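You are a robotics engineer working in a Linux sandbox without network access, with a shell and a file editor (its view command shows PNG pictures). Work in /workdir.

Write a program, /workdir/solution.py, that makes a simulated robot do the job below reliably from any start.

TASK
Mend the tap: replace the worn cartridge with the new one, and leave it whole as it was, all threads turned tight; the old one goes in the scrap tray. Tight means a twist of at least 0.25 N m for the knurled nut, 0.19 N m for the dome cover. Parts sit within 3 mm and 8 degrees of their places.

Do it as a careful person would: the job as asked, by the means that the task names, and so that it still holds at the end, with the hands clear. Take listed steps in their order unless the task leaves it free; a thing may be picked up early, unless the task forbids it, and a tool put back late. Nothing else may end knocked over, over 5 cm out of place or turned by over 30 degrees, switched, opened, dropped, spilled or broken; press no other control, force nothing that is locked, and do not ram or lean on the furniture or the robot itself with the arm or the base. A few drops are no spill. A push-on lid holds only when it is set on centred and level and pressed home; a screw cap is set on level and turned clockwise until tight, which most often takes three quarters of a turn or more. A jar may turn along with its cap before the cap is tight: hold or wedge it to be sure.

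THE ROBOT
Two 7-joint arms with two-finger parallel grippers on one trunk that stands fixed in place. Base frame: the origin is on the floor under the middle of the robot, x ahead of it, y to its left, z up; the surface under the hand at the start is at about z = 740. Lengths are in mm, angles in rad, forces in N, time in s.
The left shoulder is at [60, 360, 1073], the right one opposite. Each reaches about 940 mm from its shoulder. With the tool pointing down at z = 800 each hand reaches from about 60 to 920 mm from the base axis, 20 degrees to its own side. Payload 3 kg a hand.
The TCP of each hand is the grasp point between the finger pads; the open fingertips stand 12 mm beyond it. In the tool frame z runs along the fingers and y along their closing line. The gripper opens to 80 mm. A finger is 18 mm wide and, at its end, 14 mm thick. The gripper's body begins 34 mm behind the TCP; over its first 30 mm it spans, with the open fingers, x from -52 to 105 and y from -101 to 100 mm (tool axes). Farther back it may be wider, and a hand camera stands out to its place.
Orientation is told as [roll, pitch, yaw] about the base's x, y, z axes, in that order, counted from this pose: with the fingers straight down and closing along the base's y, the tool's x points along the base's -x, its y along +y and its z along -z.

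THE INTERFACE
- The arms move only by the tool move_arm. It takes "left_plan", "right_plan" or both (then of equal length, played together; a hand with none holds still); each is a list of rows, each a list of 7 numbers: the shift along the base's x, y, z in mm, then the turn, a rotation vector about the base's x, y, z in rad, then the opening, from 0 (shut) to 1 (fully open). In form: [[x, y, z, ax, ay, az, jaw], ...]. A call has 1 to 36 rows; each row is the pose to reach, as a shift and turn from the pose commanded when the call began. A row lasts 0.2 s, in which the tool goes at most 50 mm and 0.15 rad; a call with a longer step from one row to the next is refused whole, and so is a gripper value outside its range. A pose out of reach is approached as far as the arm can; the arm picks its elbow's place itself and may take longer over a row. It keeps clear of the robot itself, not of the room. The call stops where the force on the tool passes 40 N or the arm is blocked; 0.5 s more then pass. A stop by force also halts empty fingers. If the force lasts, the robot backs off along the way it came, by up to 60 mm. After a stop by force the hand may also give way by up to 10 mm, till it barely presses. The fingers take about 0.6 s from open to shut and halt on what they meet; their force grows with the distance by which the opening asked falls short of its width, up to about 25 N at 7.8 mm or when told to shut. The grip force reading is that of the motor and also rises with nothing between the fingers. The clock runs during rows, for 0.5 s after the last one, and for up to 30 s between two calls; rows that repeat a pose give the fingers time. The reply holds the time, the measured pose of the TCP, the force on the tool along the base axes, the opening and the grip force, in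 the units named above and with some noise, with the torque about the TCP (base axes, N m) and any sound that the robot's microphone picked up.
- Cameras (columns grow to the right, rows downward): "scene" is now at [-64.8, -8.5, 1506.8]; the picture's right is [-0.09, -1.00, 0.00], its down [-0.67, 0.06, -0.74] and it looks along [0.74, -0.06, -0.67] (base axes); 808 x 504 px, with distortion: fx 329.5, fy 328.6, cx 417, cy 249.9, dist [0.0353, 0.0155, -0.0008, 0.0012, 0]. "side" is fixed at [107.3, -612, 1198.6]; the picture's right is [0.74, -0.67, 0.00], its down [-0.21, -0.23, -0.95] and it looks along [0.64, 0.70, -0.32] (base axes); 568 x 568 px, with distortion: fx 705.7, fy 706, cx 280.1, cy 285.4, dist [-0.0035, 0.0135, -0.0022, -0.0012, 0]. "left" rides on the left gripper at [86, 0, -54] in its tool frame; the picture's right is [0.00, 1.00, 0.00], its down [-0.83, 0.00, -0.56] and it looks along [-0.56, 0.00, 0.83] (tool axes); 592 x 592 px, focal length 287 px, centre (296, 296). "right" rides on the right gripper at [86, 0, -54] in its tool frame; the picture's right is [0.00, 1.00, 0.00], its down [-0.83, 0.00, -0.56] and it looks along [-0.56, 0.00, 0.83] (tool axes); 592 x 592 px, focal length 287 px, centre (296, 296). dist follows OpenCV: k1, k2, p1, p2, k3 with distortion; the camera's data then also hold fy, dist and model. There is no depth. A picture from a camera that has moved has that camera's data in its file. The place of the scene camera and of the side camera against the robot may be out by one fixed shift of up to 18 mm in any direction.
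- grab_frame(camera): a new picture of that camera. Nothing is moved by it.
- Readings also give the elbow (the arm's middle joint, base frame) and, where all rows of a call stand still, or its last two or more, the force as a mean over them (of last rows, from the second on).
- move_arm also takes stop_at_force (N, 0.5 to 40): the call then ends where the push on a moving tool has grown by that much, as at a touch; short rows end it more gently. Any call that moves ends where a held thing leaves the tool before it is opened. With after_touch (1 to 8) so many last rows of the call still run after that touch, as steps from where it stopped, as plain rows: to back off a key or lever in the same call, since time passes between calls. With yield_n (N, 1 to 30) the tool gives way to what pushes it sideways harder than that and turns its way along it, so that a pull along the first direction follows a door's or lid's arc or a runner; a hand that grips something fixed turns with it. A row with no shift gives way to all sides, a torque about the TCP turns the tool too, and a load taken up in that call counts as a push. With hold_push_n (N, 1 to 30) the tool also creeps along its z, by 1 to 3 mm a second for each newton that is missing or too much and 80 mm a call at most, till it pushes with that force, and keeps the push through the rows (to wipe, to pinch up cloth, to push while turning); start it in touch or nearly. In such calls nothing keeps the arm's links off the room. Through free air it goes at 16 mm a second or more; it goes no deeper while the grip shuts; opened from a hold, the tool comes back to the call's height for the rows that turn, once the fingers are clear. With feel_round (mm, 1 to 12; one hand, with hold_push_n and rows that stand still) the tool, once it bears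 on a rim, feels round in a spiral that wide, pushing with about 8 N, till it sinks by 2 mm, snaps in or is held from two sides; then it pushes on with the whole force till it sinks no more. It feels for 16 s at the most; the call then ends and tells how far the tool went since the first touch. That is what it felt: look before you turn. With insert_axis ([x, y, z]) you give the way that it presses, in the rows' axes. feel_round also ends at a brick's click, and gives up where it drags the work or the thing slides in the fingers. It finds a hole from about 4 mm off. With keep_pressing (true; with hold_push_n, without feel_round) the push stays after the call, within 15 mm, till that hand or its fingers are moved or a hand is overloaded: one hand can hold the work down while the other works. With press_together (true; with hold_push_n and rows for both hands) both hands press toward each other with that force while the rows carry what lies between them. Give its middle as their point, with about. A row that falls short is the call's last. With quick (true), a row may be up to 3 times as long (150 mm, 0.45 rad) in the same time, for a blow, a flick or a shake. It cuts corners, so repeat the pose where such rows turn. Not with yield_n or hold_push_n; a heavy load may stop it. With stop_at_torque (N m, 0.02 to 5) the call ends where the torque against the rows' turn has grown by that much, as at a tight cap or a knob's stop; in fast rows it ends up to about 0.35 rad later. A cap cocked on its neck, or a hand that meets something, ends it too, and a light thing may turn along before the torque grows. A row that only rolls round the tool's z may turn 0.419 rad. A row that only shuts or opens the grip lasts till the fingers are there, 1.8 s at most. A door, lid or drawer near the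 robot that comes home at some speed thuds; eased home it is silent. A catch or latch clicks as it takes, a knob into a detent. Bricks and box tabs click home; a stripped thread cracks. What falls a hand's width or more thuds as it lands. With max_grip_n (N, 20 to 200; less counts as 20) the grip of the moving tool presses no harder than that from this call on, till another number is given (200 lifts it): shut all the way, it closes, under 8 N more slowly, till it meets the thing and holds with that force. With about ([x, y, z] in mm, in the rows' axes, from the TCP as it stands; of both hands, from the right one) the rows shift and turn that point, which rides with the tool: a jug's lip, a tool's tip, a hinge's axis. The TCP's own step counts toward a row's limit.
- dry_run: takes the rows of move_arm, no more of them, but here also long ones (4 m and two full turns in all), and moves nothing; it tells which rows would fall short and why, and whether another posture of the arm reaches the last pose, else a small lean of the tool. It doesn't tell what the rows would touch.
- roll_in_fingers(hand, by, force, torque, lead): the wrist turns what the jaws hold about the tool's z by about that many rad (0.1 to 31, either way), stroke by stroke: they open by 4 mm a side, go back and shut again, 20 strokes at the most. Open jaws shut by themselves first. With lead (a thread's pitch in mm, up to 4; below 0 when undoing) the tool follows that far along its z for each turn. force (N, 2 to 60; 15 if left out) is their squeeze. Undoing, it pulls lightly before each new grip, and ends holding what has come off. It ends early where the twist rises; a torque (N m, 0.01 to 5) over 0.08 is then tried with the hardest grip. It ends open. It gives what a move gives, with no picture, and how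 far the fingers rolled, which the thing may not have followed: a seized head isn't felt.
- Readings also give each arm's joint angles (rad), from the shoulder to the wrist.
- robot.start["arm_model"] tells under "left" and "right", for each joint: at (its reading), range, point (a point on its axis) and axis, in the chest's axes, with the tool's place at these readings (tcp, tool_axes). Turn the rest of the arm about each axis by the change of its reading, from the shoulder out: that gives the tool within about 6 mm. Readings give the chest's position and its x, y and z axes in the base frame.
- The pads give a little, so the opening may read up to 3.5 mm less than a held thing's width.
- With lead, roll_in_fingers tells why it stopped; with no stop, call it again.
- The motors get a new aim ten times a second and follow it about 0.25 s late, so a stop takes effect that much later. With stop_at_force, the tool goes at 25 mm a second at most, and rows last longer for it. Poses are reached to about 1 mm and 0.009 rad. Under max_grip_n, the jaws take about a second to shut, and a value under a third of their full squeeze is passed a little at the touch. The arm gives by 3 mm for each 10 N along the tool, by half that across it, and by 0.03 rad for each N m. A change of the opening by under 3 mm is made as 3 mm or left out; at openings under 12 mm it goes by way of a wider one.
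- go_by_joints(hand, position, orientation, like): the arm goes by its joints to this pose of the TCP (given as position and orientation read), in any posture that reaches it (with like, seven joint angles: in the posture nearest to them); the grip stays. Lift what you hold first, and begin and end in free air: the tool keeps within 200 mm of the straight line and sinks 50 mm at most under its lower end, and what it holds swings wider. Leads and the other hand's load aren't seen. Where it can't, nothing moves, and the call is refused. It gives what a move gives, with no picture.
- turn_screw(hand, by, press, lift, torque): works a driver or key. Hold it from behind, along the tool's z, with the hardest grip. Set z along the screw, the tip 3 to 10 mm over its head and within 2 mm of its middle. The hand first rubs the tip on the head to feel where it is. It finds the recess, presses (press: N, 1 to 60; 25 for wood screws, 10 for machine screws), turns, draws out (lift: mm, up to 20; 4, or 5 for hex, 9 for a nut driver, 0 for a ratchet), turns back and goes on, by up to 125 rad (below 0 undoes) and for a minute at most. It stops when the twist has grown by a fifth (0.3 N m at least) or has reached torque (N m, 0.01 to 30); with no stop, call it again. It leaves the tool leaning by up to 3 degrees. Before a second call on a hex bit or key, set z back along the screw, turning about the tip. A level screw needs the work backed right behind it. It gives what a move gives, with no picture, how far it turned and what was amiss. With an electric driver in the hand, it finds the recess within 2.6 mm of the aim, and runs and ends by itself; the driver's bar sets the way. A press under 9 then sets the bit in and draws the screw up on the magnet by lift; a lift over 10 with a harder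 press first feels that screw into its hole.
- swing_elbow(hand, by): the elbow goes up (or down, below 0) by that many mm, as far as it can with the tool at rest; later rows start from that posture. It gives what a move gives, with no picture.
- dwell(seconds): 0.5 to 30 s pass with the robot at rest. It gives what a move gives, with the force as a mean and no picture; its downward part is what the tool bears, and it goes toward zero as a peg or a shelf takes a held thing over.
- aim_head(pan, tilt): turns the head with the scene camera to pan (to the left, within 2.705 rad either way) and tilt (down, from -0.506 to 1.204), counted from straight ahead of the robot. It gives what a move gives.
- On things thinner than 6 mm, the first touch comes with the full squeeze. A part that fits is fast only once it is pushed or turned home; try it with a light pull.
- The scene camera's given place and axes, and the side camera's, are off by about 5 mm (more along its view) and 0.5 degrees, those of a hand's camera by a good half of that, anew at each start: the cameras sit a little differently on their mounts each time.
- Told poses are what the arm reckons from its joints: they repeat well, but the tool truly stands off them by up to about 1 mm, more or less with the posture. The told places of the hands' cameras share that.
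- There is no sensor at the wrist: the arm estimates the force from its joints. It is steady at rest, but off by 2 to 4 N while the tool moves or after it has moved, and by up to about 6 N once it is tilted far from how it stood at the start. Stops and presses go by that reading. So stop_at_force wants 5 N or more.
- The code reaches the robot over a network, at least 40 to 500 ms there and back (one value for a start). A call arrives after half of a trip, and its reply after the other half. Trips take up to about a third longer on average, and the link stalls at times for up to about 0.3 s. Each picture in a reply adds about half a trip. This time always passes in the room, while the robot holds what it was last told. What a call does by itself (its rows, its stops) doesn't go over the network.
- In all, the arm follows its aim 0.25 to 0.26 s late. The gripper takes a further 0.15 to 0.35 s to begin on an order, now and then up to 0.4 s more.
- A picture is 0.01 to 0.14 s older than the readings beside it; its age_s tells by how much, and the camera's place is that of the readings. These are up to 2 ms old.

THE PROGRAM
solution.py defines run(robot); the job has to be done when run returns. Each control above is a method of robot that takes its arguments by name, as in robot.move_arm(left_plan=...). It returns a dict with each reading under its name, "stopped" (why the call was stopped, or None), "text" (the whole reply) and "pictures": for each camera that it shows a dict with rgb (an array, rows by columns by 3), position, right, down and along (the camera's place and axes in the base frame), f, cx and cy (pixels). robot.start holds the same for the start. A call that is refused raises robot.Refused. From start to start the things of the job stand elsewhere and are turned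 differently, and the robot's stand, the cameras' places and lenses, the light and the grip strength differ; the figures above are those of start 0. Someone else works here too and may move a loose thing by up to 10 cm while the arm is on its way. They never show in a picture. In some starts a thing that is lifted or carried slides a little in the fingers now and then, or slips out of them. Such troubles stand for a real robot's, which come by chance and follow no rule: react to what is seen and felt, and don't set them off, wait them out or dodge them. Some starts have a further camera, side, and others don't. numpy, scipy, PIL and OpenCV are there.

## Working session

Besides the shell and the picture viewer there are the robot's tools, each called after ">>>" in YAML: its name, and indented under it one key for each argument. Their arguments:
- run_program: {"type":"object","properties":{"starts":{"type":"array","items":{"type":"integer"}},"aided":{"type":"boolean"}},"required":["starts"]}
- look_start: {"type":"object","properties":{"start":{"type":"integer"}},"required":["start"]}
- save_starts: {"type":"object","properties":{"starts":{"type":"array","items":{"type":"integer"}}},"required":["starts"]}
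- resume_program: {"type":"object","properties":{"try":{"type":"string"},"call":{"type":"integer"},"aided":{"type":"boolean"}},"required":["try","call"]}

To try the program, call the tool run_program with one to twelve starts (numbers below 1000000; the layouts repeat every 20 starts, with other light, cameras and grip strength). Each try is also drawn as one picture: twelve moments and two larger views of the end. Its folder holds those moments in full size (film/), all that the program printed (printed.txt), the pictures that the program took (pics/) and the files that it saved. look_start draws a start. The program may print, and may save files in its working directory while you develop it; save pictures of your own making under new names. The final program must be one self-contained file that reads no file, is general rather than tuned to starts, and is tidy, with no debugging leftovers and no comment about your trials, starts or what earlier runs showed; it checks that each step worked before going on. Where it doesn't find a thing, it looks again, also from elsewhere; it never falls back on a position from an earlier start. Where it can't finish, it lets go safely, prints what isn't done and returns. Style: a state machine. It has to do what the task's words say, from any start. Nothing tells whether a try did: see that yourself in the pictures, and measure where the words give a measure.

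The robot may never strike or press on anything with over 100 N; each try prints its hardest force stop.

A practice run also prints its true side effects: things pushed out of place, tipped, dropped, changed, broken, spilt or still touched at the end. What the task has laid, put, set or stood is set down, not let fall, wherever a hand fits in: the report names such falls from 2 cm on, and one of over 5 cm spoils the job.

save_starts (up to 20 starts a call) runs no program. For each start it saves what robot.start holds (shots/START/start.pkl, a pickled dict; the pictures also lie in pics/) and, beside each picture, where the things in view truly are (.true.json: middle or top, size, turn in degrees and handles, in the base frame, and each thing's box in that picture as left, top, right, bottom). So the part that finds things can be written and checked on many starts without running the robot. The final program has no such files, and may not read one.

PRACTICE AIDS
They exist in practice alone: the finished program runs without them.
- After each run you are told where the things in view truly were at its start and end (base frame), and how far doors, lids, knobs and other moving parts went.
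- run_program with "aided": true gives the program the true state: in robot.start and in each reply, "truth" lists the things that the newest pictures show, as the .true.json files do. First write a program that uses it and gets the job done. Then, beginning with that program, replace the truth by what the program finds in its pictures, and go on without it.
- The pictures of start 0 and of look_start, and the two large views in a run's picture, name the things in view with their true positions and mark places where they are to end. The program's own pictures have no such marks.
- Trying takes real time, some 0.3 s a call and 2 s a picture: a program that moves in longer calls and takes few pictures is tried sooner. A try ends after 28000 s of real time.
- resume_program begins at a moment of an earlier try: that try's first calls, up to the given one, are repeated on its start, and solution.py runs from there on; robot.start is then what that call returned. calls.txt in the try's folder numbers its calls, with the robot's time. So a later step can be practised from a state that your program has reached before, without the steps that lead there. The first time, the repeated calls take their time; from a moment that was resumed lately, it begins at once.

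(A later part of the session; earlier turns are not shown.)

```bash
cd /workdir; cat src/p3_arm.py; cat dev/hooks.py; cat dev/x12.py; cat dev/x13.py
```

```text
# ---------------------------------------------------------------------- arms

FULL_OPENING = 80.0
FINGERTIP = 12.0            # beyond the TCP
CAMERA_BEHIND = 86.0        # the hand's x axis points from its camera to its fingers
EASY_REACH = 780.0          # from the shoulder, with the tool pointing down


def hand_axes(yaw, lean=0.0, cant=0.0):
    """The hand's z points to its wrist; a positive lean brings its camera up, cant tips it sideways."""
    return turned(yaw) @ Rotation.from_rotvec([cant, lean, 0.0]).as_matrix()


def hand_angles(axes):
    """Yaw, lean and cant of a hand with these axes."""
    _, _, z, w = Rotation.from_matrix(axes).as_quat()
    yaw = 2 * np.arctan2(z, w)
    cant, lean, _ = Rotation.from_matrix(turned(-yaw) @ axes).as_rotvec()
    return yaw, lean, cant


def hand_boxes(opening):
    """The left half of a hand as boxes, each by two corners: body, camera, finger and fingertip."""
    inside = opening / 2
    return np.array([[(-60, 0, 34), (52, 101, 260)], [(-100, 0, 46), (-60, 50, 130)],
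                     [(-10, inside, 8), (10, inside + 24, 34)],
                     [(-9, inside, -FINGERTIP), (9, inside + 15, 8)]])


def hand_cloud(opening):
    """Points all through the front of a hand."""
    half = np.vstack([lattice(*np.linspace(low, np.minimum(high, [60, 110, 60]), 12).T)
                      for low, high in hand_boxes(opening)])
    return np.vstack([half, half * [1, -1, 1]])


def hand_depth(axes, opening):
    """How far the lowest point of a hand with these axes lies under its TCP."""
    down = -axes[2]
    down[1] = abs(down[1])
    return float((hand_boxes(opening) * down).max(1).sum(1).max())


def clearance(obstacles, hand, opening):
    """The least gap between a hand at this pose and a cloud of points."""
    local = hand.inward(obstacles)
    local[:, 1] = abs(local[:, 1])
    return float(min(np.linalg.norm(local - np.clip(local, low, high), axis=1).min(initial=100)
                     for low, high in hand_boxes(opening)))


@dataclass(eq=False)
class Stance:
    """A pose of the hand, by its TCP and its angles."""
    point: np.ndarray
    yaw: float
    lean: float = 0.0
    cant: float = 0.0

    @classmethod
    def of(cls, pose):
        return cls(pose.position, *hand_angles(pose.axes))

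    @property
    def axes(self):
        return hand_axes(self.yaw, self.lean, self.cant)

    @property
    def way_out(self):
        """The steepest way up along which the fingers slide past what is between them."""
        closing = self.axes[:, 1]
        return unit(UP - closing[2] * closing)


class Arm:
    """One arm with its camera.  It keeps track of the pose that was last commanded."""

    def __init__(self, robot, side):
        self.robot, self.side, self.reply = robot, side, robot.start
        self.sounds = ''
        model = robot.start['arm_model'][side]
        self.shoulder = (np.array(robot.start['chest position'])
                         + np.array(model['point'][0]) @ np.array(robot.start['chest axes']))
        low, high = model['range'][-1]
        self.wrist_middle = np.sign(model['axis'][-1][2]) * (low + high) / 2
        self.wrist_play = (high - low) / 2 - 0.25
        self.opening_asked = FULL_OPENING
        self.lean = self.cant = 0.0
        self.mount, self.board_tint, self.calibrated = np.zeros(6), np.zeros(2), False
        self.outer_side = np.sign(self.shoulder[1])
        self.easy_posture = self.reading('joint angles')
        self.adopt_pose()

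    def reading(self, name):
        return np.array(self.reply[f'{self.side}_{name}'], float)

    @property
    def pose(self):
        return Pose(self.reading('position'), Rotation.from_euler('xyz', self.reading('orientation')).as_matrix())

    @property
    def opening(self):
        return float(self.reading('opening'))

    @property
    def push(self):
        """The upward force on the tool."""
        return float(self.reading('force')[2])

    @property
    def twist(self):
        return float(self.reading('moment')[2])

    @property
    def upper_arm_roll(self):
        return abs(self.reading('joint angles')[2])

    def listen(self):
        """Forget the sounds that came so far."""
        self.sounds = ''

    def heard(self, *sounds):
        """Which of these sounds came last, or None."""
        return next(reversed(re.findall('|'.join(sounds), self.sounds)), None)

    def play(self, poses, **options):
        self.reply = self.robot.move_arm(**{f'{self.side}_plan': self.rows(poses)}, **options)
        self.sounds += ''.join(re.findall('heard:(.*)', self.reply['text']))

    def adopt_pose(self):
        self.aim = self.pose
        self.yaw = self.wrist_yaw(hand_angles(self.aim.axes)[0], self.aim.position)

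    def easy_yaw(self, point):
        """The yaw in the middle of what the wrist allows over this point."""
        return np.arctan2(*(point - self.shoulder)[1::-1]) + self.wrist_middle

    def wrist_yaw(self, yaw, point):
        middle = self.easy_yaw(point)
        return middle + wrapped(yaw - middle)

    def stretch(self, point):
        return apart(point, self.shoulder)

    def rows(self, poses):
        rows, last = [], np.zeros(3)
        for pose in poses:
            turn = Rotation.from_matrix(pose.axes @ self.aim.axes.T).as_rotvec()
            if np.linalg.norm(turn - last) > np.pi:     # past a half turn it has to go on the same way round
                turn -= 2 * np.pi * unit(turn)
            rows.append(np.r_[pose.position - self.aim.position, turn, self.opening_asked / FULL_OPENING].tolist())
            last = turn
        return rows

    def way(self, to, angles, step, turn):
        """The poses on the straight way to a point and to these angles of the hand, and each one's turn."""
        first = np.array([self.yaw, self.lean, self.cant])
        astray = Rotation.from_matrix(hand_axes(*first).T @ self.aim.axes).as_rotvec()
        angle = abs(angles - first).sum() + np.linalg.norm(astray)
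        count = int(max(1, np.ceil(np.linalg.norm(to - self.aim.position) / step), np.ceil(angle / turn - 0.05)))
        return [Pose(self.aim.position + share * (to - self.aim.position),
                     hand_axes(*(first + share * (angles - first)))
                     @ Rotation.from_rotvec((1 - share) * astray).as_matrix())
                for share in np.arange(1, count + 1) / count], angle / count

    def can_reach(self, stance, via_height):
        """Whether the hand can come down on a stance from that height."""
        point, yaw = stance.point, stance.yaw
        if abs(yaw - self.easy_yaw(point)) > self.wrist_play or self.stretch(point) > EASY_REACH + 20:
            return False
        poses = self.way(at_height(point, via_height), np.array([yaw, 0.0, 0.0]), 400, 1.0)[0]
        poses += [Pose(poses[-1].position, stance.axes), Pose(point, stance.axes)]
        return 'every row is in reach' in self.robot.dry_run(**{f'{self.side}_plan': self.rows(poses)})['text']

    def move(self, to=None, yaw=None, lean=None, cant=None, opening=None, step=35.0, turn=0.12, rest=0, **options):
        """Go straight to a pose; what is left out stays.  Returns why the move was stopped, or None."""
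        to = self.aim.position if to is None else np.array(to, float)
        angles = np.array([old if new is None else new
                           for old, new in ((self.yaw, yaw), (self.lean, lean), (self.cant, cant))])
        if opening is not None:
            self.opening_asked = float(np.clip(opening, 0, FULL_OPENING))
        poses, turn = self.way(to, angles, step, turn)
        poses += poses[-1:] * rest
        self.yaw, self.lean, self.cant = angles
        per_call = int(min(36, 3.0 / max(turn, 0.01)))
        for first in range(0, len(poses), per_call):
            batch = poses[first:first + per_call]
            self.play(batch, **options)
            self.aim = batch[-1]
            if self.reply['stopped']:
                self.adopt_pose()
                if 'left the tool' in self.reply['stopped']:
                    raise Slip(f'a part has slipped out of the {self.side} hand')
                return self.reply['stopped']
        return None

    def shift(self, dz, **options):
        return self.move(self.aim.position + dz * UP, **options)

    def go(self, to=None, yaw=None, **options):
        """Move through free air, and check that the hand got there."""
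        to = self.aim.position if to is None else to
        yaw = self.yaw if yaw is None else yaw
        for allowed in (1.5, 4.0, 4.0):
            if self.move(to, yaw, **options):
                break
            if np.linalg.norm(self.pose.position - to) < allowed:
                return
            self.adopt_pose()
        raise Trouble(f'the {self.side} hand did not get where it should')

    def set_fingers(self, opening, **options):
        self.move(opening=opening, rest=1, **options)

    def feel_in(self, radius):
        """Feel round under a light push till the held part sinks in."""
        self.play([self.aim] * 4, hold_push_n=8, feel_round=radius)
        self.adopt_pose()

    def untwist(self):
        """Take an easy posture with the hand where it is."""
        with suppress(self.robot.Refused):
            self.reply = self.robot.go_by_joints(
                hand=self.side, position=self.reading('position').tolist(),
                orientation=self.reading('orientation').tolist(), like=self.easy_posture.tolist())
        self.adopt_pose()

    def look(self):
        picture = self.robot.grab_frame(camera=self.side)['pictures'][self.side]
        return View(picture, True, self.mount, self.board_tint)


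# ===================== dev hooks (not part of the final program) =====================
import pickle, time, traceback, builtins
_LOG=open('log.txt','w'); _J=[None]; _CALLS=[0]; _T={}; _NOW=[0]; _NP=[0]
def log(*a): builtins.print('%4d %6.1f'%(_CALLS[0],_NOW[0]),*a,file=_LOG,flush=True)
def print(*a): log('PRINT',*a); builtins.print('[%d %.0fs]'%(_CALLS[0],_NOW[0]),*a)
np.set_printoptions(precision=1,suppress=True,linewidth=200)
_TN={'lever':'mixer lever','tap':'old mixer tap','tray':'scrap tray'}
def _tp(name):
    t=_T.get(_TN.get(name,name))
    if not t: return None
    c=np.array(t['centre'],float); a=np.radians(t['yaw']-90)
    c=c-heading(a)*{'lever':39.3,'new cartridge':1.5,'worn cartridge':1.5,'tap':64}.get(name,0); c[2]=t['foot_top_z'][0]; return c,a,t['tilt'],t['_t']
def _err(name,p):
    t=_tp(name)
    if p is None: return 'None (truth %s)'%(t and (t[0],t[2]),)
    s='%s yaw %.1f tilt %.1f'%(p.position,np.degrees(p.yaw),np.degrees(p.tilt))
    return s if t is None else s+' ERR %s %.1f truetilt %s%s'%(p.position-t[0],np.degrees(wrapped(p.yaw-t[1])),t[2],' stale' if t[3]<_NOW[0]-.01 else '')
class _Spy:
    def __init__(s,r): s.r=r; s.start=r.start; s.Refused=r.Refused
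    def __getattr__(s,n):
        f=getattr(s.r,n)
        def g(**k):
            _CALLS[0]+=1; r=f(**k); _NOW[0]=r.get('time_s',_NOW[0])
            if n=='grab_frame':
                for t in r.get('truth') or []:
                    o=_T.get(t['name']); j=_J[0]
                    if o and 'centre' in t and np.linalg.norm(np.subtract(o['centre'],t['centre']))>6 and not (j.part and t['name'].endswith(j.part.name)) and 'shorts' not in t['name']: log('TRUTH MOVED',t['name'],o['centre'],o.get('yaw'),'->',t['centre'],t.get('yaw'),t.get('tilt'))
                    _T[t['name']]=dict(t,_t=_NOW[0])
                j=_J[0]; cam=k['camera']; a=[a for a in j.arms if a.side==cam]
                pickle.dump({'truth':r.get('truth'),'cam':cam,'mount':a[0].mount if a else None,'tint':a[0].board_tint if a else None,'hand':(a[0].pose.position,a[0].pose.axes) if a else None,'part':j.part and j.part.name,'stack':[p.name for p in j.stack],'held':j.held and (j.held.position,j.held.axes),'tap':j.tap and (j.tap.position,j.tap.axes)},open('m%03d.pkl'%_CALLS[0],'wb'))
                log('   picture',cam)
            elif n=='dry_run':
                if 'every row is in reach' not in r['text']: log('   dry',r['text'][:230].replace('\n',' '))
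            else:
                h=k.get('hand') or ('left' if 'left_plan' in k else 'right'); rows=k.get(h+'_plan')
                extra=[l[:110] for l in r['text'].split('\n') if not l.startswith(('left_','right_','time_s','chest','head pan','stops so','left joints','right joints'))]
                log('  ',n[:4],h[0],len(rows or []),np.array(rows[-1][:3]) if rows else '','%.2f'%rows[-1][5] if rows else '',{a:b for a,b in k.items() if 'plan' not in a} or '','->',r[h+'_position'],r[h+'_orientation'],'F',r[h+'_force'],'Mz',r[h+'_moment'][2],'op',r[h+'_opening'],r[h+'_grasp_force'],extra or '',*(['J',np.array(r[h+'_joint angles'])] if JOINTS else []))
            return r
        return g
def _wrap(cls,name,after=None,before=None):
    f=getattr(cls,name)
    def g(s,*a,**k):
        if before: before(s,*a)
        r=f(s,*a,**k)
        if after: after(s,r,*a)
        return r
    setattr(cls,name,g)
def _snap(s,n):
    log('STATE',n,s.part and s.part.name,s.arm.side)
    d={k:v for k,v in vars(s).items() if k not in('robot','arms','arm','bad_stances')}
    def enc(v):
        if isinstance(v,Part): return ('P',v.name)
        if isinstance(v,Stance): return ('V',None)
        if isinstance(v,Pose): return ('O',v.position,v.axes)
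        if isinstance(v,(list,set)): return ('L' if isinstance(v,list) else 'S',[enc(x) for x in v])
        if isinstance(v,dict): return ('D',[(enc(a),enc(b)) for a,b in v.items()])
        return ('V',v)
    pickle.dump({'state':n,'job':enc(d),'arm':s.arms.index(s.arm),'arms':[enc({k:v for k,v in vars(a).items() if k not in('robot','reply')}) for a in s.arms],'replies':[{k:v for k,v in a.reply.items() if k!='pictures'} for a in s.arms]},open('s%03d.pkl'%_CALLS[0],'wb'))
for _s in State:
    if _s is not State.END: _wrap(Job,_s.name.lower(),before=lambda s,n=_s.name:_snap(s,n))
_wrap(Job,'look_at_tap',lambda s,r,*a:log('TAP',_err('tap',s.tap),np.round(match(r,tap_shape(s.stack),s.tap),2).tolist()))
_wrap(Job,'fit_camera',lambda s,r,*a:log('CAL',s.arm.side,s.arm.mount[:3],s.arm.mount[3:]*1000,'board %.1f'%s.board,_err('tap',s.tap),[round(match(v,tap_shape(s.stack),s.tap)[0],2) for v in a[0]]))
_wrap(Job,'locate',lambda s,r,p:log('LOCATE',p.name,_err(p.name,r)))
_wrap(Job,'locate_tray',lambda s,r:log('TRAY',_err('tray',s.tray)))
_wrap(Job,'free_spot',lambda s,r,*a:log('SPOT',r))
_wrap(Job,'look_at_held',lambda s,r:log('HELD',s.part.name,r,s.held.outward(s.part.grip*UP),'tilt %.1f'%np.degrees(s.held.tilt),'|',_err(s.part.name,s.arm.pose.times(s.held))))
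_wrap(Job,'best_stance',lambda s,r,*a:log('STANCE',r and (r.point,round(r.yaw,2),round(r.lean,2),round(r.cant,2))))
_fa=find_askew
def find_askew(views,part,*a):
    p=_fa(views,replace(part,likeness=-9),*a)
    if p is None: log('ASKEW colour',part.name); return None
    q,c=np.mean([match(v,part.all_round+part.key if part.key else part.all_round,p) for v in views],axis=0)
    log('ASKEW %.2f %.2f'%(q,c),part.name,'tilt %.0f'%np.degrees(p.tilt),'mid',p.along(part.height/2).position,'| truth',*[v for k,v in _T.get(_TN.get(part.name,part.name),{}).items() if k in('centre','tilt')]); return p if q+.4*c>part.likeness else None
_fr=find_resting; _fs=find_seated
def find_resting(view,part,*a):
    r=_fr(view,part,*a); log('LEADS',[(round(w),*m[:2].round().astype(int).tolist()) for w,m in r[:4]],'| truth',_T.get(_TN.get(part.name,part.name),{}).get('centre')); return r
def find_seated(views,part,*a):
    r=_fs(views,part,*a); log('SEATED',part.name,_err(part.name,r)); return r
_wrap(Arm,'untwist',lambda s,r:log('UNTWIST',s.side,s.reading('joint angles')),lambda s:log('TWISTED',s.side,s.reading('joint angles')))
_wrap(Job,'released_twist',lambda s,r:log('TWIST %.2f'%r))
_wrap(Job,'sink',lambda s,r,h:log('SINK',r,'foot',s.foot-at_height(s.tap.position,h)))
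_st=stem_turn
def stem_turn(view,seat):
    r=_st(view,seat); log('STEM %.1f true %s'%(np.degrees(r),(_T['new cartridge']['yaw']-_T['old mixer tap']['yaw']) if 'new cartridge' in _T else None)); return r
_wrap(Job,'bears_pull',lambda s,r,p:log('PULL',p,r,repr(s.arm.sounds)))
def run(robot):
    t0=time.process_time(); spy=_Spy(robot); first=State.FIND_TAP
    if RESUME:
        spy.start=dict(robot.start,**{k:v for k,v in RESUME['replies'][RESUME['arm']].items() if k not in robot.start}); spy.start.setdefault('arm_model',RESUME['model'])
    job=_J[0]=Job(spy)
    if RESUME:
        def dec(v):
            t=v[0]
            if t=='P': return {p.name:p for p in (LEVER,DOME,NUT,WORN,NEW)}[v[1]]
            if t=='O': return Pose(v[1],v[2])
            if t in 'LS': return (list if t=='L' else set)(dec(x) for x in v[1])
            if t=='D': return {dec(a):dec(b) for a,b in v[1]}
            return v[1]
        job.measured=True; vars(job).update(dec(RESUME['job'])); job.arm=job.arms[RESUME['arm']]; first=State[RESUME['state']]; _CALLS[0]=RESUME['call']
        for a,d,r in zip(job.arms,RESUME['arms'],RESUME['replies']): vars(a).update(dec(d)); a.reply=r; vars(a).pop('spin',0)
    try:
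        if EXPERIMENT: first=EXPERIMENT(job,first)
        if first: job.run(first)
    except Exception: print(traceback.format_exc()[-900:])
    log('END cpu %.0f'%(time.process_time()-t0))
RESUME=None; EXPERIMENT=None; JOINTS=False
# cartridge seated askew on purpose; straightening on or off
def _exp(job,first):
    rng=np.random.default_rng(int(abs(sum(job.robot.start['left_position']))*1000+abs(sum(job.robot.start['right_position']))*7)+1)
    off=rng.choice([-1,1,1])*np.radians(4.2); on=rng.random()<.5
    print('EXP offset %.1f straighten %s'%(np.degrees(off),on))
    fy=Job.fitting_yaw; n=[0]
    def fitting_yaw(s): return fy(s)+(off if s.part is NEW and n[0]<1 else 0)
    Job.fitting_yaw=fitting_yaw
    sh=Job.sits_home
    def sits_home(s,p):
        n[0]+=p is NEW
        return sh(s,p) or (p is NEW and not on)
    Job.sits_home=sits_home
    if not on: Job.straighten=lambda s:stem_turn(s.look_at_tap(),s.seat_pose(NEW))
    return first
EXPERIMENT=_exp
def run(robot):
    def tr(c='scene'):
        r=robot.grab_frame(camera=c)
        print(r.get('time_s'),c,[(t['centre'],t['yaw'],t['tilt']) for t in r.get('truth') or [] if t['name']=='mixer lever'])
    r=robot.move_arm(left_plan=[[0,0,173.2*(i+1)/7,0,0,0,0] for i in range(7)])
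    print(r['time_s'],r['stopped'],r['left_position'],[l for l in r['text'].split('\n') if 'heard' in l])
    for i in range(12): tr()
```

```bash
cd /workdir; sed -n 1,480p src/p4_job.py
```

```text
# ------------------------------------------------------------------- the job

class State(Enum):
    FIND_TAP = auto()
    MEASURE = auto()
    FIND_KIT = auto()
    CHOOSE = auto()
    TAKE_OFF = auto()
    HAND_OVER = auto()
    PUT_DOWN = auto()
    CHECK_PLACE = auto()
    PICK_UP = auto()
    DRAG = auto()
    SEAT = auto()
    FASTEN = auto()
    RECOVER = auto()
    GIVE_UP = auto()
    WITHDRAW = auto()
    END = auto()


MENDED = [NEW, NUT, DOME, LEVER]
TRAVEL_HEIGHT = 200.0       # of the TCP above the board: the fingers clear the lever
MOST_LEAN = 0.85            # of a hand that works on the board
MEETING_PLACES = lattice((130,), (-120, 120), (235,))       # for two hands, in the tap's frame
TOPPLED = pitched(np.pi / 2)        # the attitude that a fallen part is taken to have till it is seen
DRAG_LENGTH = 36.0
STROKE = 2.4                # one turn of the wrist on a thread
TWIST_MARGIN = 1.4          # a measured twist counts from so many times what is asked for
END_TWIST = 0.6             # is only met at the very end of a thread, N m
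STEM_PLAY = 0.03            # by which the cartridge may stand turned against the tap
FIRM_PRESS = 25.0           # on the lever, even if it snaps sooner
FAILURES_ALLOWED = 5        # of one step with one part
STEPS_ALLOWED = 150


class Job:
    def __init__(self, robot):
        self.robot = robot
        self.arms = [Arm(robot, 'left'), Arm(robot, 'right')]
        self.board = TABLE_HEIGHT + BOARD_THICKNESS
        self.measured = False                       # the board's height has been felt
        self.tap = self.tray = None
        self.stack = [WORN, NUT, DOME, LEVER]       # what is on the tap, from the bottom up
        self.loose = {}                             # where the other parts were last known to be
        self.tight = {NUT, DOME}                    # whose threads are turned tight
        self.fastened = set()                       # put back and seen to be home
        self.scrapped = False
        self.part = None                            # the part being worked on
        self.held = None                            # its pose in the hand, while it is held
        self.spot = None                            # where it is to be put down; None for the tray
        self.astray = False                         # it has not yet been seen in a proper place
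        self.proud = 0.0                            # how high it stands if it fell back on the tap
        self.slipped = False                        # it has just left the fingers
        self.retakes = 0                            # tries left to set it down properly after a fall
        self.stance, self.bad_stances = None, []    # that of this step, and those that led to trouble

    def run(self, state=State.FIND_TAP):
        failures, steps = Counter(), 0
        while state is not State.END:
            steps, self.stance = steps + 1, None
            try:
                state = getattr(self, state.name.lower())()
            except (Trouble, self.robot.Refused, ValueError, cv2.error) as trouble:
                print(f'{state.name}: {trouble}')
                self.slipped |= isinstance(trouble, Slip)
                if self.stance and not self.slipped:
                    self.bad_stances.append(self.stance)
                failures[state, self.part] += 1
                if state in (State.GIVE_UP, State.WITHDRAW):
                    state = State.END
                else:
                    state = State.RECOVER if failures[state, self.part] <= FAILURES_ALLOWED else State.GIVE_UP
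            if state in (State.CHOOSE, State.CHECK_PLACE) and steps > STEPS_ALLOWED:
                state = State.GIVE_UP
        self.report()

    def report(self):
        missing = [f'the {part.name} is not fast in its place' for part in MENDED if part not in self.fastened]
        if not self.scrapped:
            missing.append('the worn cartridge is not in the scrap tray')
        print('Not done: ' + '; '.join(missing) + '.' if missing else 'The tap is mended.')

    # ---- the lie of the land

    def in_tray(self, points):
        return (abs(self.tray.inward(points)[..., :2]) < TRAY.edges[:, :2].max(0)).all(-1)

    def ground(self, points):
        """These points, set on what lies under them: block, tray, board or table."""
        x, y, _ = self.tap.inward(points).T
        height = np.select([(abs(x - 15) < 70) & (abs(y) < 100),
                            self.in_tray(points) if self.tray else False,
                            (abs(x - 70) < 160) & (abs(y) < 440)],
                           [BLOCK_HEIGHT, TRAY_FLOOR, 0.0], -BOARD_THICKNESS)
        return points * [1, 1, 0] + np.multiply.outer(self.board + height, UP)

    def obstacles(self, without=None):
        """Points all over what a hand could run into."""
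        loose = {part: pose.outward(part.whole.cloud) for part, pose in self.loose.items()}
        # A part that has rolled off the board's back shows that the room is free as far as it lies.
        rearmost = min((self.tap.inward(cloud)[:, 0].min() for cloud in loose.values()), default=0.0)
        backdrop = BACKDROP + [np.clip(rearmost + ROOM_BEHIND, -50, 0), 0, 0]
        clouds = [self.tap.outward(np.vstack([tap_shape(self.stack).cloud, TAP_BULK, backdrop]))]
        if self.tray:
            clouds.append(self.tray.outward(TRAY.cloud))
        return np.vstack(clouds + [cloud for part, cloud in loose.items() if part is not without])

    def seat_pose(self, part):
        return self.tap.along(part.seat)

    def stands_on_board(self, pose):
        return pose.tilt < 0.01 and abs(pose.position[2] - self.board) < 2

    # ---- moving about

    @property
    def travel_height(self):
        hanging = -self.held.outward(self.part.whole.cloud)[:, 2].min() if self.held else 0.0
        return self.board + max(TRAVEL_HEIGHT, hanging + 165)

    def rise(self):
        arm = self.arm
        if arm.aim.position[2] < self.travel_height:
            arm.go(at_height(arm.aim.position, self.travel_height), step=25)

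    def travel(self, point, yaw, opening=None):
        """Up, across and down to an upright pose at or above the travel height."""
        self.rise()
        if np.hypot(self.arm.lean, self.arm.cant) > 0.5:
            self.arm.go(lean=0.0, cant=0.0)
        self.arm.go(at_height(point, max(point[2], self.travel_height)), yaw, lean=0.0, cant=0.0, opening=opening)
        if self.held:
            self.check_grip()

    def hover(self, stance, above, opening=None):
        """Bring the hand over a stance, tilted as it will be there."""
        tilt = dict(lean=stance.lean, cant=stance.cant)
        point = stance.point + above * stance.way_out / stance.way_out[2]
        self.travel(point, stance.yaw, opening)
        if np.hypot(stance.lean, stance.cant) > 0.2:
            self.arm.go(**tilt)
        self.arm.go(point, step=25, **tilt)

    def feel_down(self, point, step, force):
        """Lower the TCP toward a point; True if the hand comes to stand on something first."""
        for _ in range(4):
            if not self.arm.move(point, step=step, stop_at_force=force):
                return False
            if self.is_blocked():
                break
        return True

    def is_blocked(self):
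        """After a stop by force: whether the hand really stands on something."""
        arm = self.arm
        height = arm.pose.position[2]
        arm.shift(-2.5, step=1.5)
        blocked = arm.pose.position[2] > height - 1.0
        arm.shift(2.5 if blocked else 0.0)
        return blocked

    def rest_place(self, arm):
        return np.array([400.0, arm.shoulder[1] * 1.35, self.board + 340])

    def park(self):
        """Take the empty hand to its resting place, and the arm to an easy posture."""
        self.travel(self.rest_place(self.arm), 0.0)
        if self.arm.upper_arm_roll > 0.6:
            self.arm.untwist()

    def use(self, arm):
        """Make this the working arm; the other one goes out of its way."""
        for other in self.arms:
            if other is not arm and apart(other.aim.position, self.rest_place(other)) > 10:
                self.arm = other
                self.park()
        self.arm = arm

    def nearest_arm(self, point):
        return min(self.arms, key=lambda arm: arm.stretch(point))

    def best_stance(self, options, opening, floor):
        """Of these pairs of a cost and a stance over a floor, the best that has room and is in reach."""
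        arm, ranked = self.arm, []
        obstacles = self.obstacles(self.part)
        obstacles = obstacles[obstacles[:, 2] > floor + 2]
        for cost, stance in options:
            stance.yaw = arm.wrist_yaw(stance.yaw, stance.point)
            axes, way_out = stance.axes, stance.way_out
            room = min(clearance(obstacles, Pose(stance.point + out * way_out + above * UP, axes), opening)
                       for out, above in ((0, 0), (30, 0), (40, 25), (40, 60), (40, 110)))
            if room > 3:
                cost += 60 * sum(apart(stance.point, other.point) < 30 and abs(stance.yaw - other.yaw) < 0.6
                                 for other in self.bad_stances)
                ranked.append((cost + 4 * abs(stance.yaw - 0.5 * arm.easy_yaw(stance.point)) - min(room, 25),
                               stance))
        ranked.sort(key=lambda entry: entry[0])
        self.stance = next((stance for _, stance in ranked[:80] if arm.can_reach(stance, self.travel_height)), None)
        return self.stance

    # ---- looking

    def look_down(self, point, ahead=CAMERA_BEHIND, higher=0.0, yaw=None):
        """A view of a point from above, with the TCP `ahead` of it (86 puts the camera right over it)."""
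        arm, obstacles = self.arm, self.obstacles()
        height = self.travel_height + higher
        wanted = arm.yaw if yaw is None else yaw
        options = []
        for turn, nearer, _ in lattice(span(np.pi, 0.3), (0, 30, 60)):
            option = arm.wrist_yaw(wanted + turn, point)
            place = at_height(point, height) + ahead * heading(option)
            nearer += max(0.0, arm.stretch(place) - EASY_REACH + 10)
            place = place + nearer * at_height(arm.shoulder - place, 0) / arm.stretch(place)
            if clearance(obstacles, Pose(place, hand_axes(option)), FULL_OPENING) > 8:
                options.append((abs(option - wanted) + nearer / 10, Stance(place, option)))
        for _, stance in sorted(options, key=lambda entry: entry[0]):
            if arm.can_reach(stance, height):
                self.travel(stance.point, stance.yaw)
                return arm.look() if arm.board_tint.any() else self.white_balanced(self.tap.position)
        raise OutOfSight('no place to look from is in reach')

    def white_balanced(self, near):
        """A view in which the board beside this point sets the camera's idea of colours."""
        view = self.arm.look()
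        tint = view.usual_tint(near + lattice(np.arange(-200, 60, 10), span(420, 10)))
        self.arm.board_tint = self.arm.board_tint + tint
        view.tint -= tint
        return view

    def look_at_tap(self, yaw=None):
        """Bring the tap's pose up to date, and return the view."""
        for _ in range(3):
            view = self.look_down(self.tap.position, 70, yaw=yaw)
            pose = track_tap(view, self.stack, self.tap)
            if pose:
                self.tap = Pose(at_height(pose.position, self.board), pose.axes)
                return view
            found = find_tap(self.look_down(self.tap.position, 0, 100), self.stack, self.tap.position, 150)
            if found and found[0][0] > 0.4:
                self.tap = Pose(at_height(found[1].position, self.board), found[1].axes)
        raise Trouble('the tap does not look as it should')

    def reach_for(self, point):
        """With an empty hand, get ready to look at this point: with the other arm if it is too far."""
        if self.held:
            return
        if self.arm.stretch(point) > EASY_REACH + 60:
            self.use(self.nearest_arm(point))
        if not self.arm.calibrated:
            self.fit_camera(*self.views_round_tap(), 0.3)
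        if self.arm.upper_arm_roll > 1.25:
            self.park()

    def look_for(self, part, point, ahead, higher=0.0, yaw=None):
        """A view of a point in which the other loose parts are blotted out."""
        view = self.look_down(point, ahead, higher, yaw)
        for other, pose in self.loose.items():
            if other is not part:
                view.pass_over(pose.outward(other.whole.cloud))
        return view

    def search_points(self, last):
        """Where to look for a thing: its last place, then all over the board."""
        points = self.tap.outward(np.vstack([lattice((70,), (-110, 110, -330, 330)),
                                             lattice((-20, 190), (-150, 150))]))
        if last is None:
            return list(points)
        return [last.position] + sorted(points, key=lambda point: apart(point, last.position))

    def behind_tap(self, view, points):
        """Whether the camera's lines of sight to these points pass through the tap."""
        shares = np.linspace(0, 1, 40)[:, None, None]
        probes = self.tap.inward(points + shares * (view.camera.position - points))
        return ((np.hypot(probes[..., 0], probes[..., 1]) < 28) & (probes[..., 2] < 150)).any(0)

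    def locate(self, part):
        """Find a loose part, and measure its pose."""
        pose = next(filter(None, self.sightings(part, self.loose.get(part))), None)
        if pose is None:
            raise Trouble(f'the {part.name} is not to be found')
        self.loose[part] = pose
        return pose

    def sightings(self, part, last):
        """Tries at finding a loose part, the likeliest first; each gives its pose or None."""
        stood = last is None or last.tilt < 0.3
        if last and apart(last.position, self.tap.position) < 90:
            yield self.measure_on_tap(part)
        if last:
            with suppress(OutOfSight):
                yield self.measure_at(part, last.along(part.middle).position, stood)
        leads, tried = [], []
        for point in self.search_points(last):
            with suppress(OutOfSight):
                self.reach_for(point)
                view = self.look_for(part, point, 0, 40)
                ground = self.ground(point + lattice(span(188, 4), span(188, 4)))
                leads += find_resting(view, part, ground[~self.behind_tap(view, ground)])
            for _ in range(2):
                middle = best_lead(leads, tried)
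                if middle is not None:
                    tried.append(middle)
                    with suppress(OutOfSight):
                        yield self.measure_at(part, middle, stood)

    def measure_at(self, part, middle, stood):
        """The pose of a part with its middle near this point, or None.  `stood` tells that it is likely upright."""
        pose = stood and self.measure_standing(part, middle)
        if pose:
            return pose
        pose = find_askew(self.two_views(part, middle), part, middle, 15)
        if pose and pose.tilt < 0.25:
            return self.measure_standing(part, pose.position) or pose
        return pose

    def measure_standing(self, part, point):
        """The pose of a part that stands upright near this point, measured from straight above; or None."""
        for _ in range(3):
            self.reach_for(point)
            view = self.look_for(part, point, CAMERA_BEHIND)
            pose = find_standing(view, part, self.ground(point), 120)
            if pose is None or self.behind_tap(view, pose.position[None])[0]:
                break
            point = pose.position
            if apart(point, view.camera.position) < 14 and abs(self.ground(point) - point)[2] < 2:
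                return pose
        return None

    def two_views(self, part, point):
        """Views of a point from two sides, both clear of the tap."""
        self.reach_for(point)
        toward_tap = np.arctan2(*(self.tap.position - point)[1::-1])
        yaw = toward_tap if 20 < apart(point, self.tap.position) < 200 else self.arm.easy_yaw(point)
        return [self.look_for(part, point, 20, yaw=yaw + turn) for turn in (-1.1, 1.1)]

    def measure_on_tap(self, part):
        """The pose of a part that has fallen back on to the tap, squarely or not; or None."""
        views = self.two_views(part, self.tap.position)
        pose = find_on_stem(views, self.tap) if part is LEVER else find_seated(views, part, self.stack, self.tap)
        if pose:
            return pose
        pose = find_askew(views, part, self.seat_pose(part).along(part.middle + 27).position, 27)
        return None if pose and self.is_seated(part, pose) else pose

    def is_seated(self, part, pose):
        """Whether a part at this pose sits on the tap as it would just before it is fastened."""
        x, y, z = self.seat_pose(part).inward(pose.position)
        return part is not LEVER and np.hypot(x, y) < 4 and z < 12 and pose.tilt < 0.15

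    def locate_tray(self):
        for point in self.search_points(self.tray):
            for _ in range(2):
                self.reach_for(point)
                pose = find_tray(self.look_down(point, 20, 30), at_height(point, self.board), 250)
                if pose is None:
                    break
                self.tray, seen_at = pose, point
                point = pose.position
                if apart(point, seen_at) < 120:
                    return
        raise Trouble('the scrap tray is not to be found')

    def free_spots(self, arms):
        """Places for the part on the board that these arms reach, the best first."""
        taken = cKDTree(self.obstacles(self.part)[:, :2])
        busy = self.tray.position if self.tray else self.tap.position
        wanted = HANDLE_LENGTH + 10 if self.part is LEVER else 68
        ranked = []
        for place in lattice(np.arange(0, 190, 20), span(380, 20)):
            point = self.tap.outward(place)
            room, stretch = taken.query(point[:2])[0], max(arm.stretch(point) for arm in arms)
            if room > 58 and stretch < EASY_REACH - 20 and not (self.tray and self.in_tray(point)):
                ranked.append((apart(point, self.tap.position) - 0.3 * apart(point, busy) + 0.5 * stretch
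                               + 1.5 * max(0, 460 - min(arm.stretch(point) for arm in arms))
                               + 8 * max(0, wanted - room) + 150 * (abs(place[1]) < 170)
                               + 2 * max(0, place[0] - 160), point))
        return [point for _, point in sorted(ranked, key=lambda entry: entry[0])]

    def free_spot(self, arms):
        """The best of those places that is seen to be bare."""
        view = None
        for point in self.free_spots(arms):
            patch = point + np.vstack([ring(radius, 0, 24)[:, :3] for radius in (8, 20, 32, 44)])
            if not (view and apart(point, view.camera.position) < 170
                    and view.shows(view.project(patch), 5).all()):
                view = self.look_down(point, 20, 20)
            if view.made_of('beige', patch).mean() > 0.97:
                return point
        raise Trouble('there is no free place on the board')

    # ---- states: getting to know the place

    def find_tap(self):
        for view in self.first_views():
            centre = np.array([600.0, 0.0, self.board])
            view.tint -= view.usual_tint(centre + lattice(span(200, 10), span(450, 10)))
            guess = find_tap(view, self.stack, centre, 380)
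            if guess is None or guess[0][0] < 0.3:
                continue
            self.use(self.nearest_arm(guess[1].position))
            self.travel(at_height(guess[1].position, self.board + 310), 0.0, FULL_OPENING)
            found = find_tap(self.white_balanced(guess[1].position), self.stack, guess[1].position, 150)
            if found and found[0][0] > 0.45:
                self.tap = found[1]
                return State.MEASURE
        raise Trouble('the tap is not to be found')

    def first_views(self):
        """Views to search for the tap in: from where the cameras are, then from over the table."""
        for arm in self.arms:
            yield arm.look()
        yield View(self.robot.grab_frame(camera='scene')['pictures']['scene'], False)
        for point in lattice((620, 480), (150, -150, 400, -400), (self.board + 380,)):
            self.use(self.nearest_arm(point))
            self.travel(point, 0.0, FULL_OPENING)
            yield self.arm.look()

    def views_round_tap(self):
        """Views of the tap from all round, and its rough pose."""
        arm = self.arm
        middle = arm.easy_yaw(self.tap.position)
        self.look_down(self.tap.position, 0, 110, yaw=middle)
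        views = [self.white_balanced(self.tap.position)]
        found = find_tap(views[0], self.stack, self.tap.position, 120)
        if not found or found[0][0] < 0.4:
            raise Trouble('the tap does not look as it should')
        over = at_height(found[1].position, self.board + 230)
        over += max(0.0, arm.stretch(over) - 720) * unit(at_height(arm.shoulder - over, 0))
        for yaw in middle + np.array([1.8, 0.6, -0.6, -1.8]):
            self.travel(over + 40 * heading(yaw), yaw)
            views.append(arm.look())
        return views, Pose(at_height(found[1].position, self.board), found[1].axes)

    def fit_camera(self, views, rough, height_spread):
        """Find how the working arm's camera sits on its hand, and the tap's pose with it."""
        shape = tap_shape(self.stack)
        mount, pose = calibrate(views, shape, rough, height_spread)
        if np.median([match(view, shape, pose)[0] for view in views]) < 0.5:
            raise Trouble('the views of the tap do not agree')
        self.arm.mount, self.arm.calibrated, self.tap = mount, True, pose

    def measure(self):
        """Calibrate the camera on the tap, and feel how high the board is."""
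        views, rough = self.views_round_tap()
        self.fit_camera(views, rough, 10)
        self.board = self.tap.position[2]
        spot = self.free_spot([self.arm]) + FINGERTIP * UP
        stance = self.best_stance([(0, Stance(spot, yaw)) for yaw in span(np.pi, 0.2)], 0, self.board)
        if stance is None:
            raise Trouble('there is no room to feel for the board')
        self.hover(stance, 14, opening=0)
        if not self.feel_down(spot - 12 * UP, 1.0, 6):
            raise Trouble('the board is not where it seemed to be')
        self.board = self.arm.pose.position[2] - FINGERTIP
        self.arm.shift(30, opening=FULL_OPENING)
        self.fit_camera(views, Pose(at_height(self.tap.position, self.board), self.tap.axes), 0.3)
        self.measured = True
        return State.FIND_KIT

    def find_kit(self):
        self.locate(NEW)
        self.locate_tray()
        return State.CHOOSE

    def choose(self):
        """Decide which part is next."""
        if self.astray:
            return State.CHECK_PLACE
        if WORN in self.stack:
            self.part = self.stack[-1]
            return State.TAKE_OFF
        if self.stack and self.stack[-1] not in self.fastened:
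            self.part = self.stack[-1]
            return State.FASTEN
        if not self.scrapped or len(self.stack) < len(MENDED):
            self.part = MENDED[len(self.stack)] if self.scrapped else WORN
            return State.PICK_UP
```

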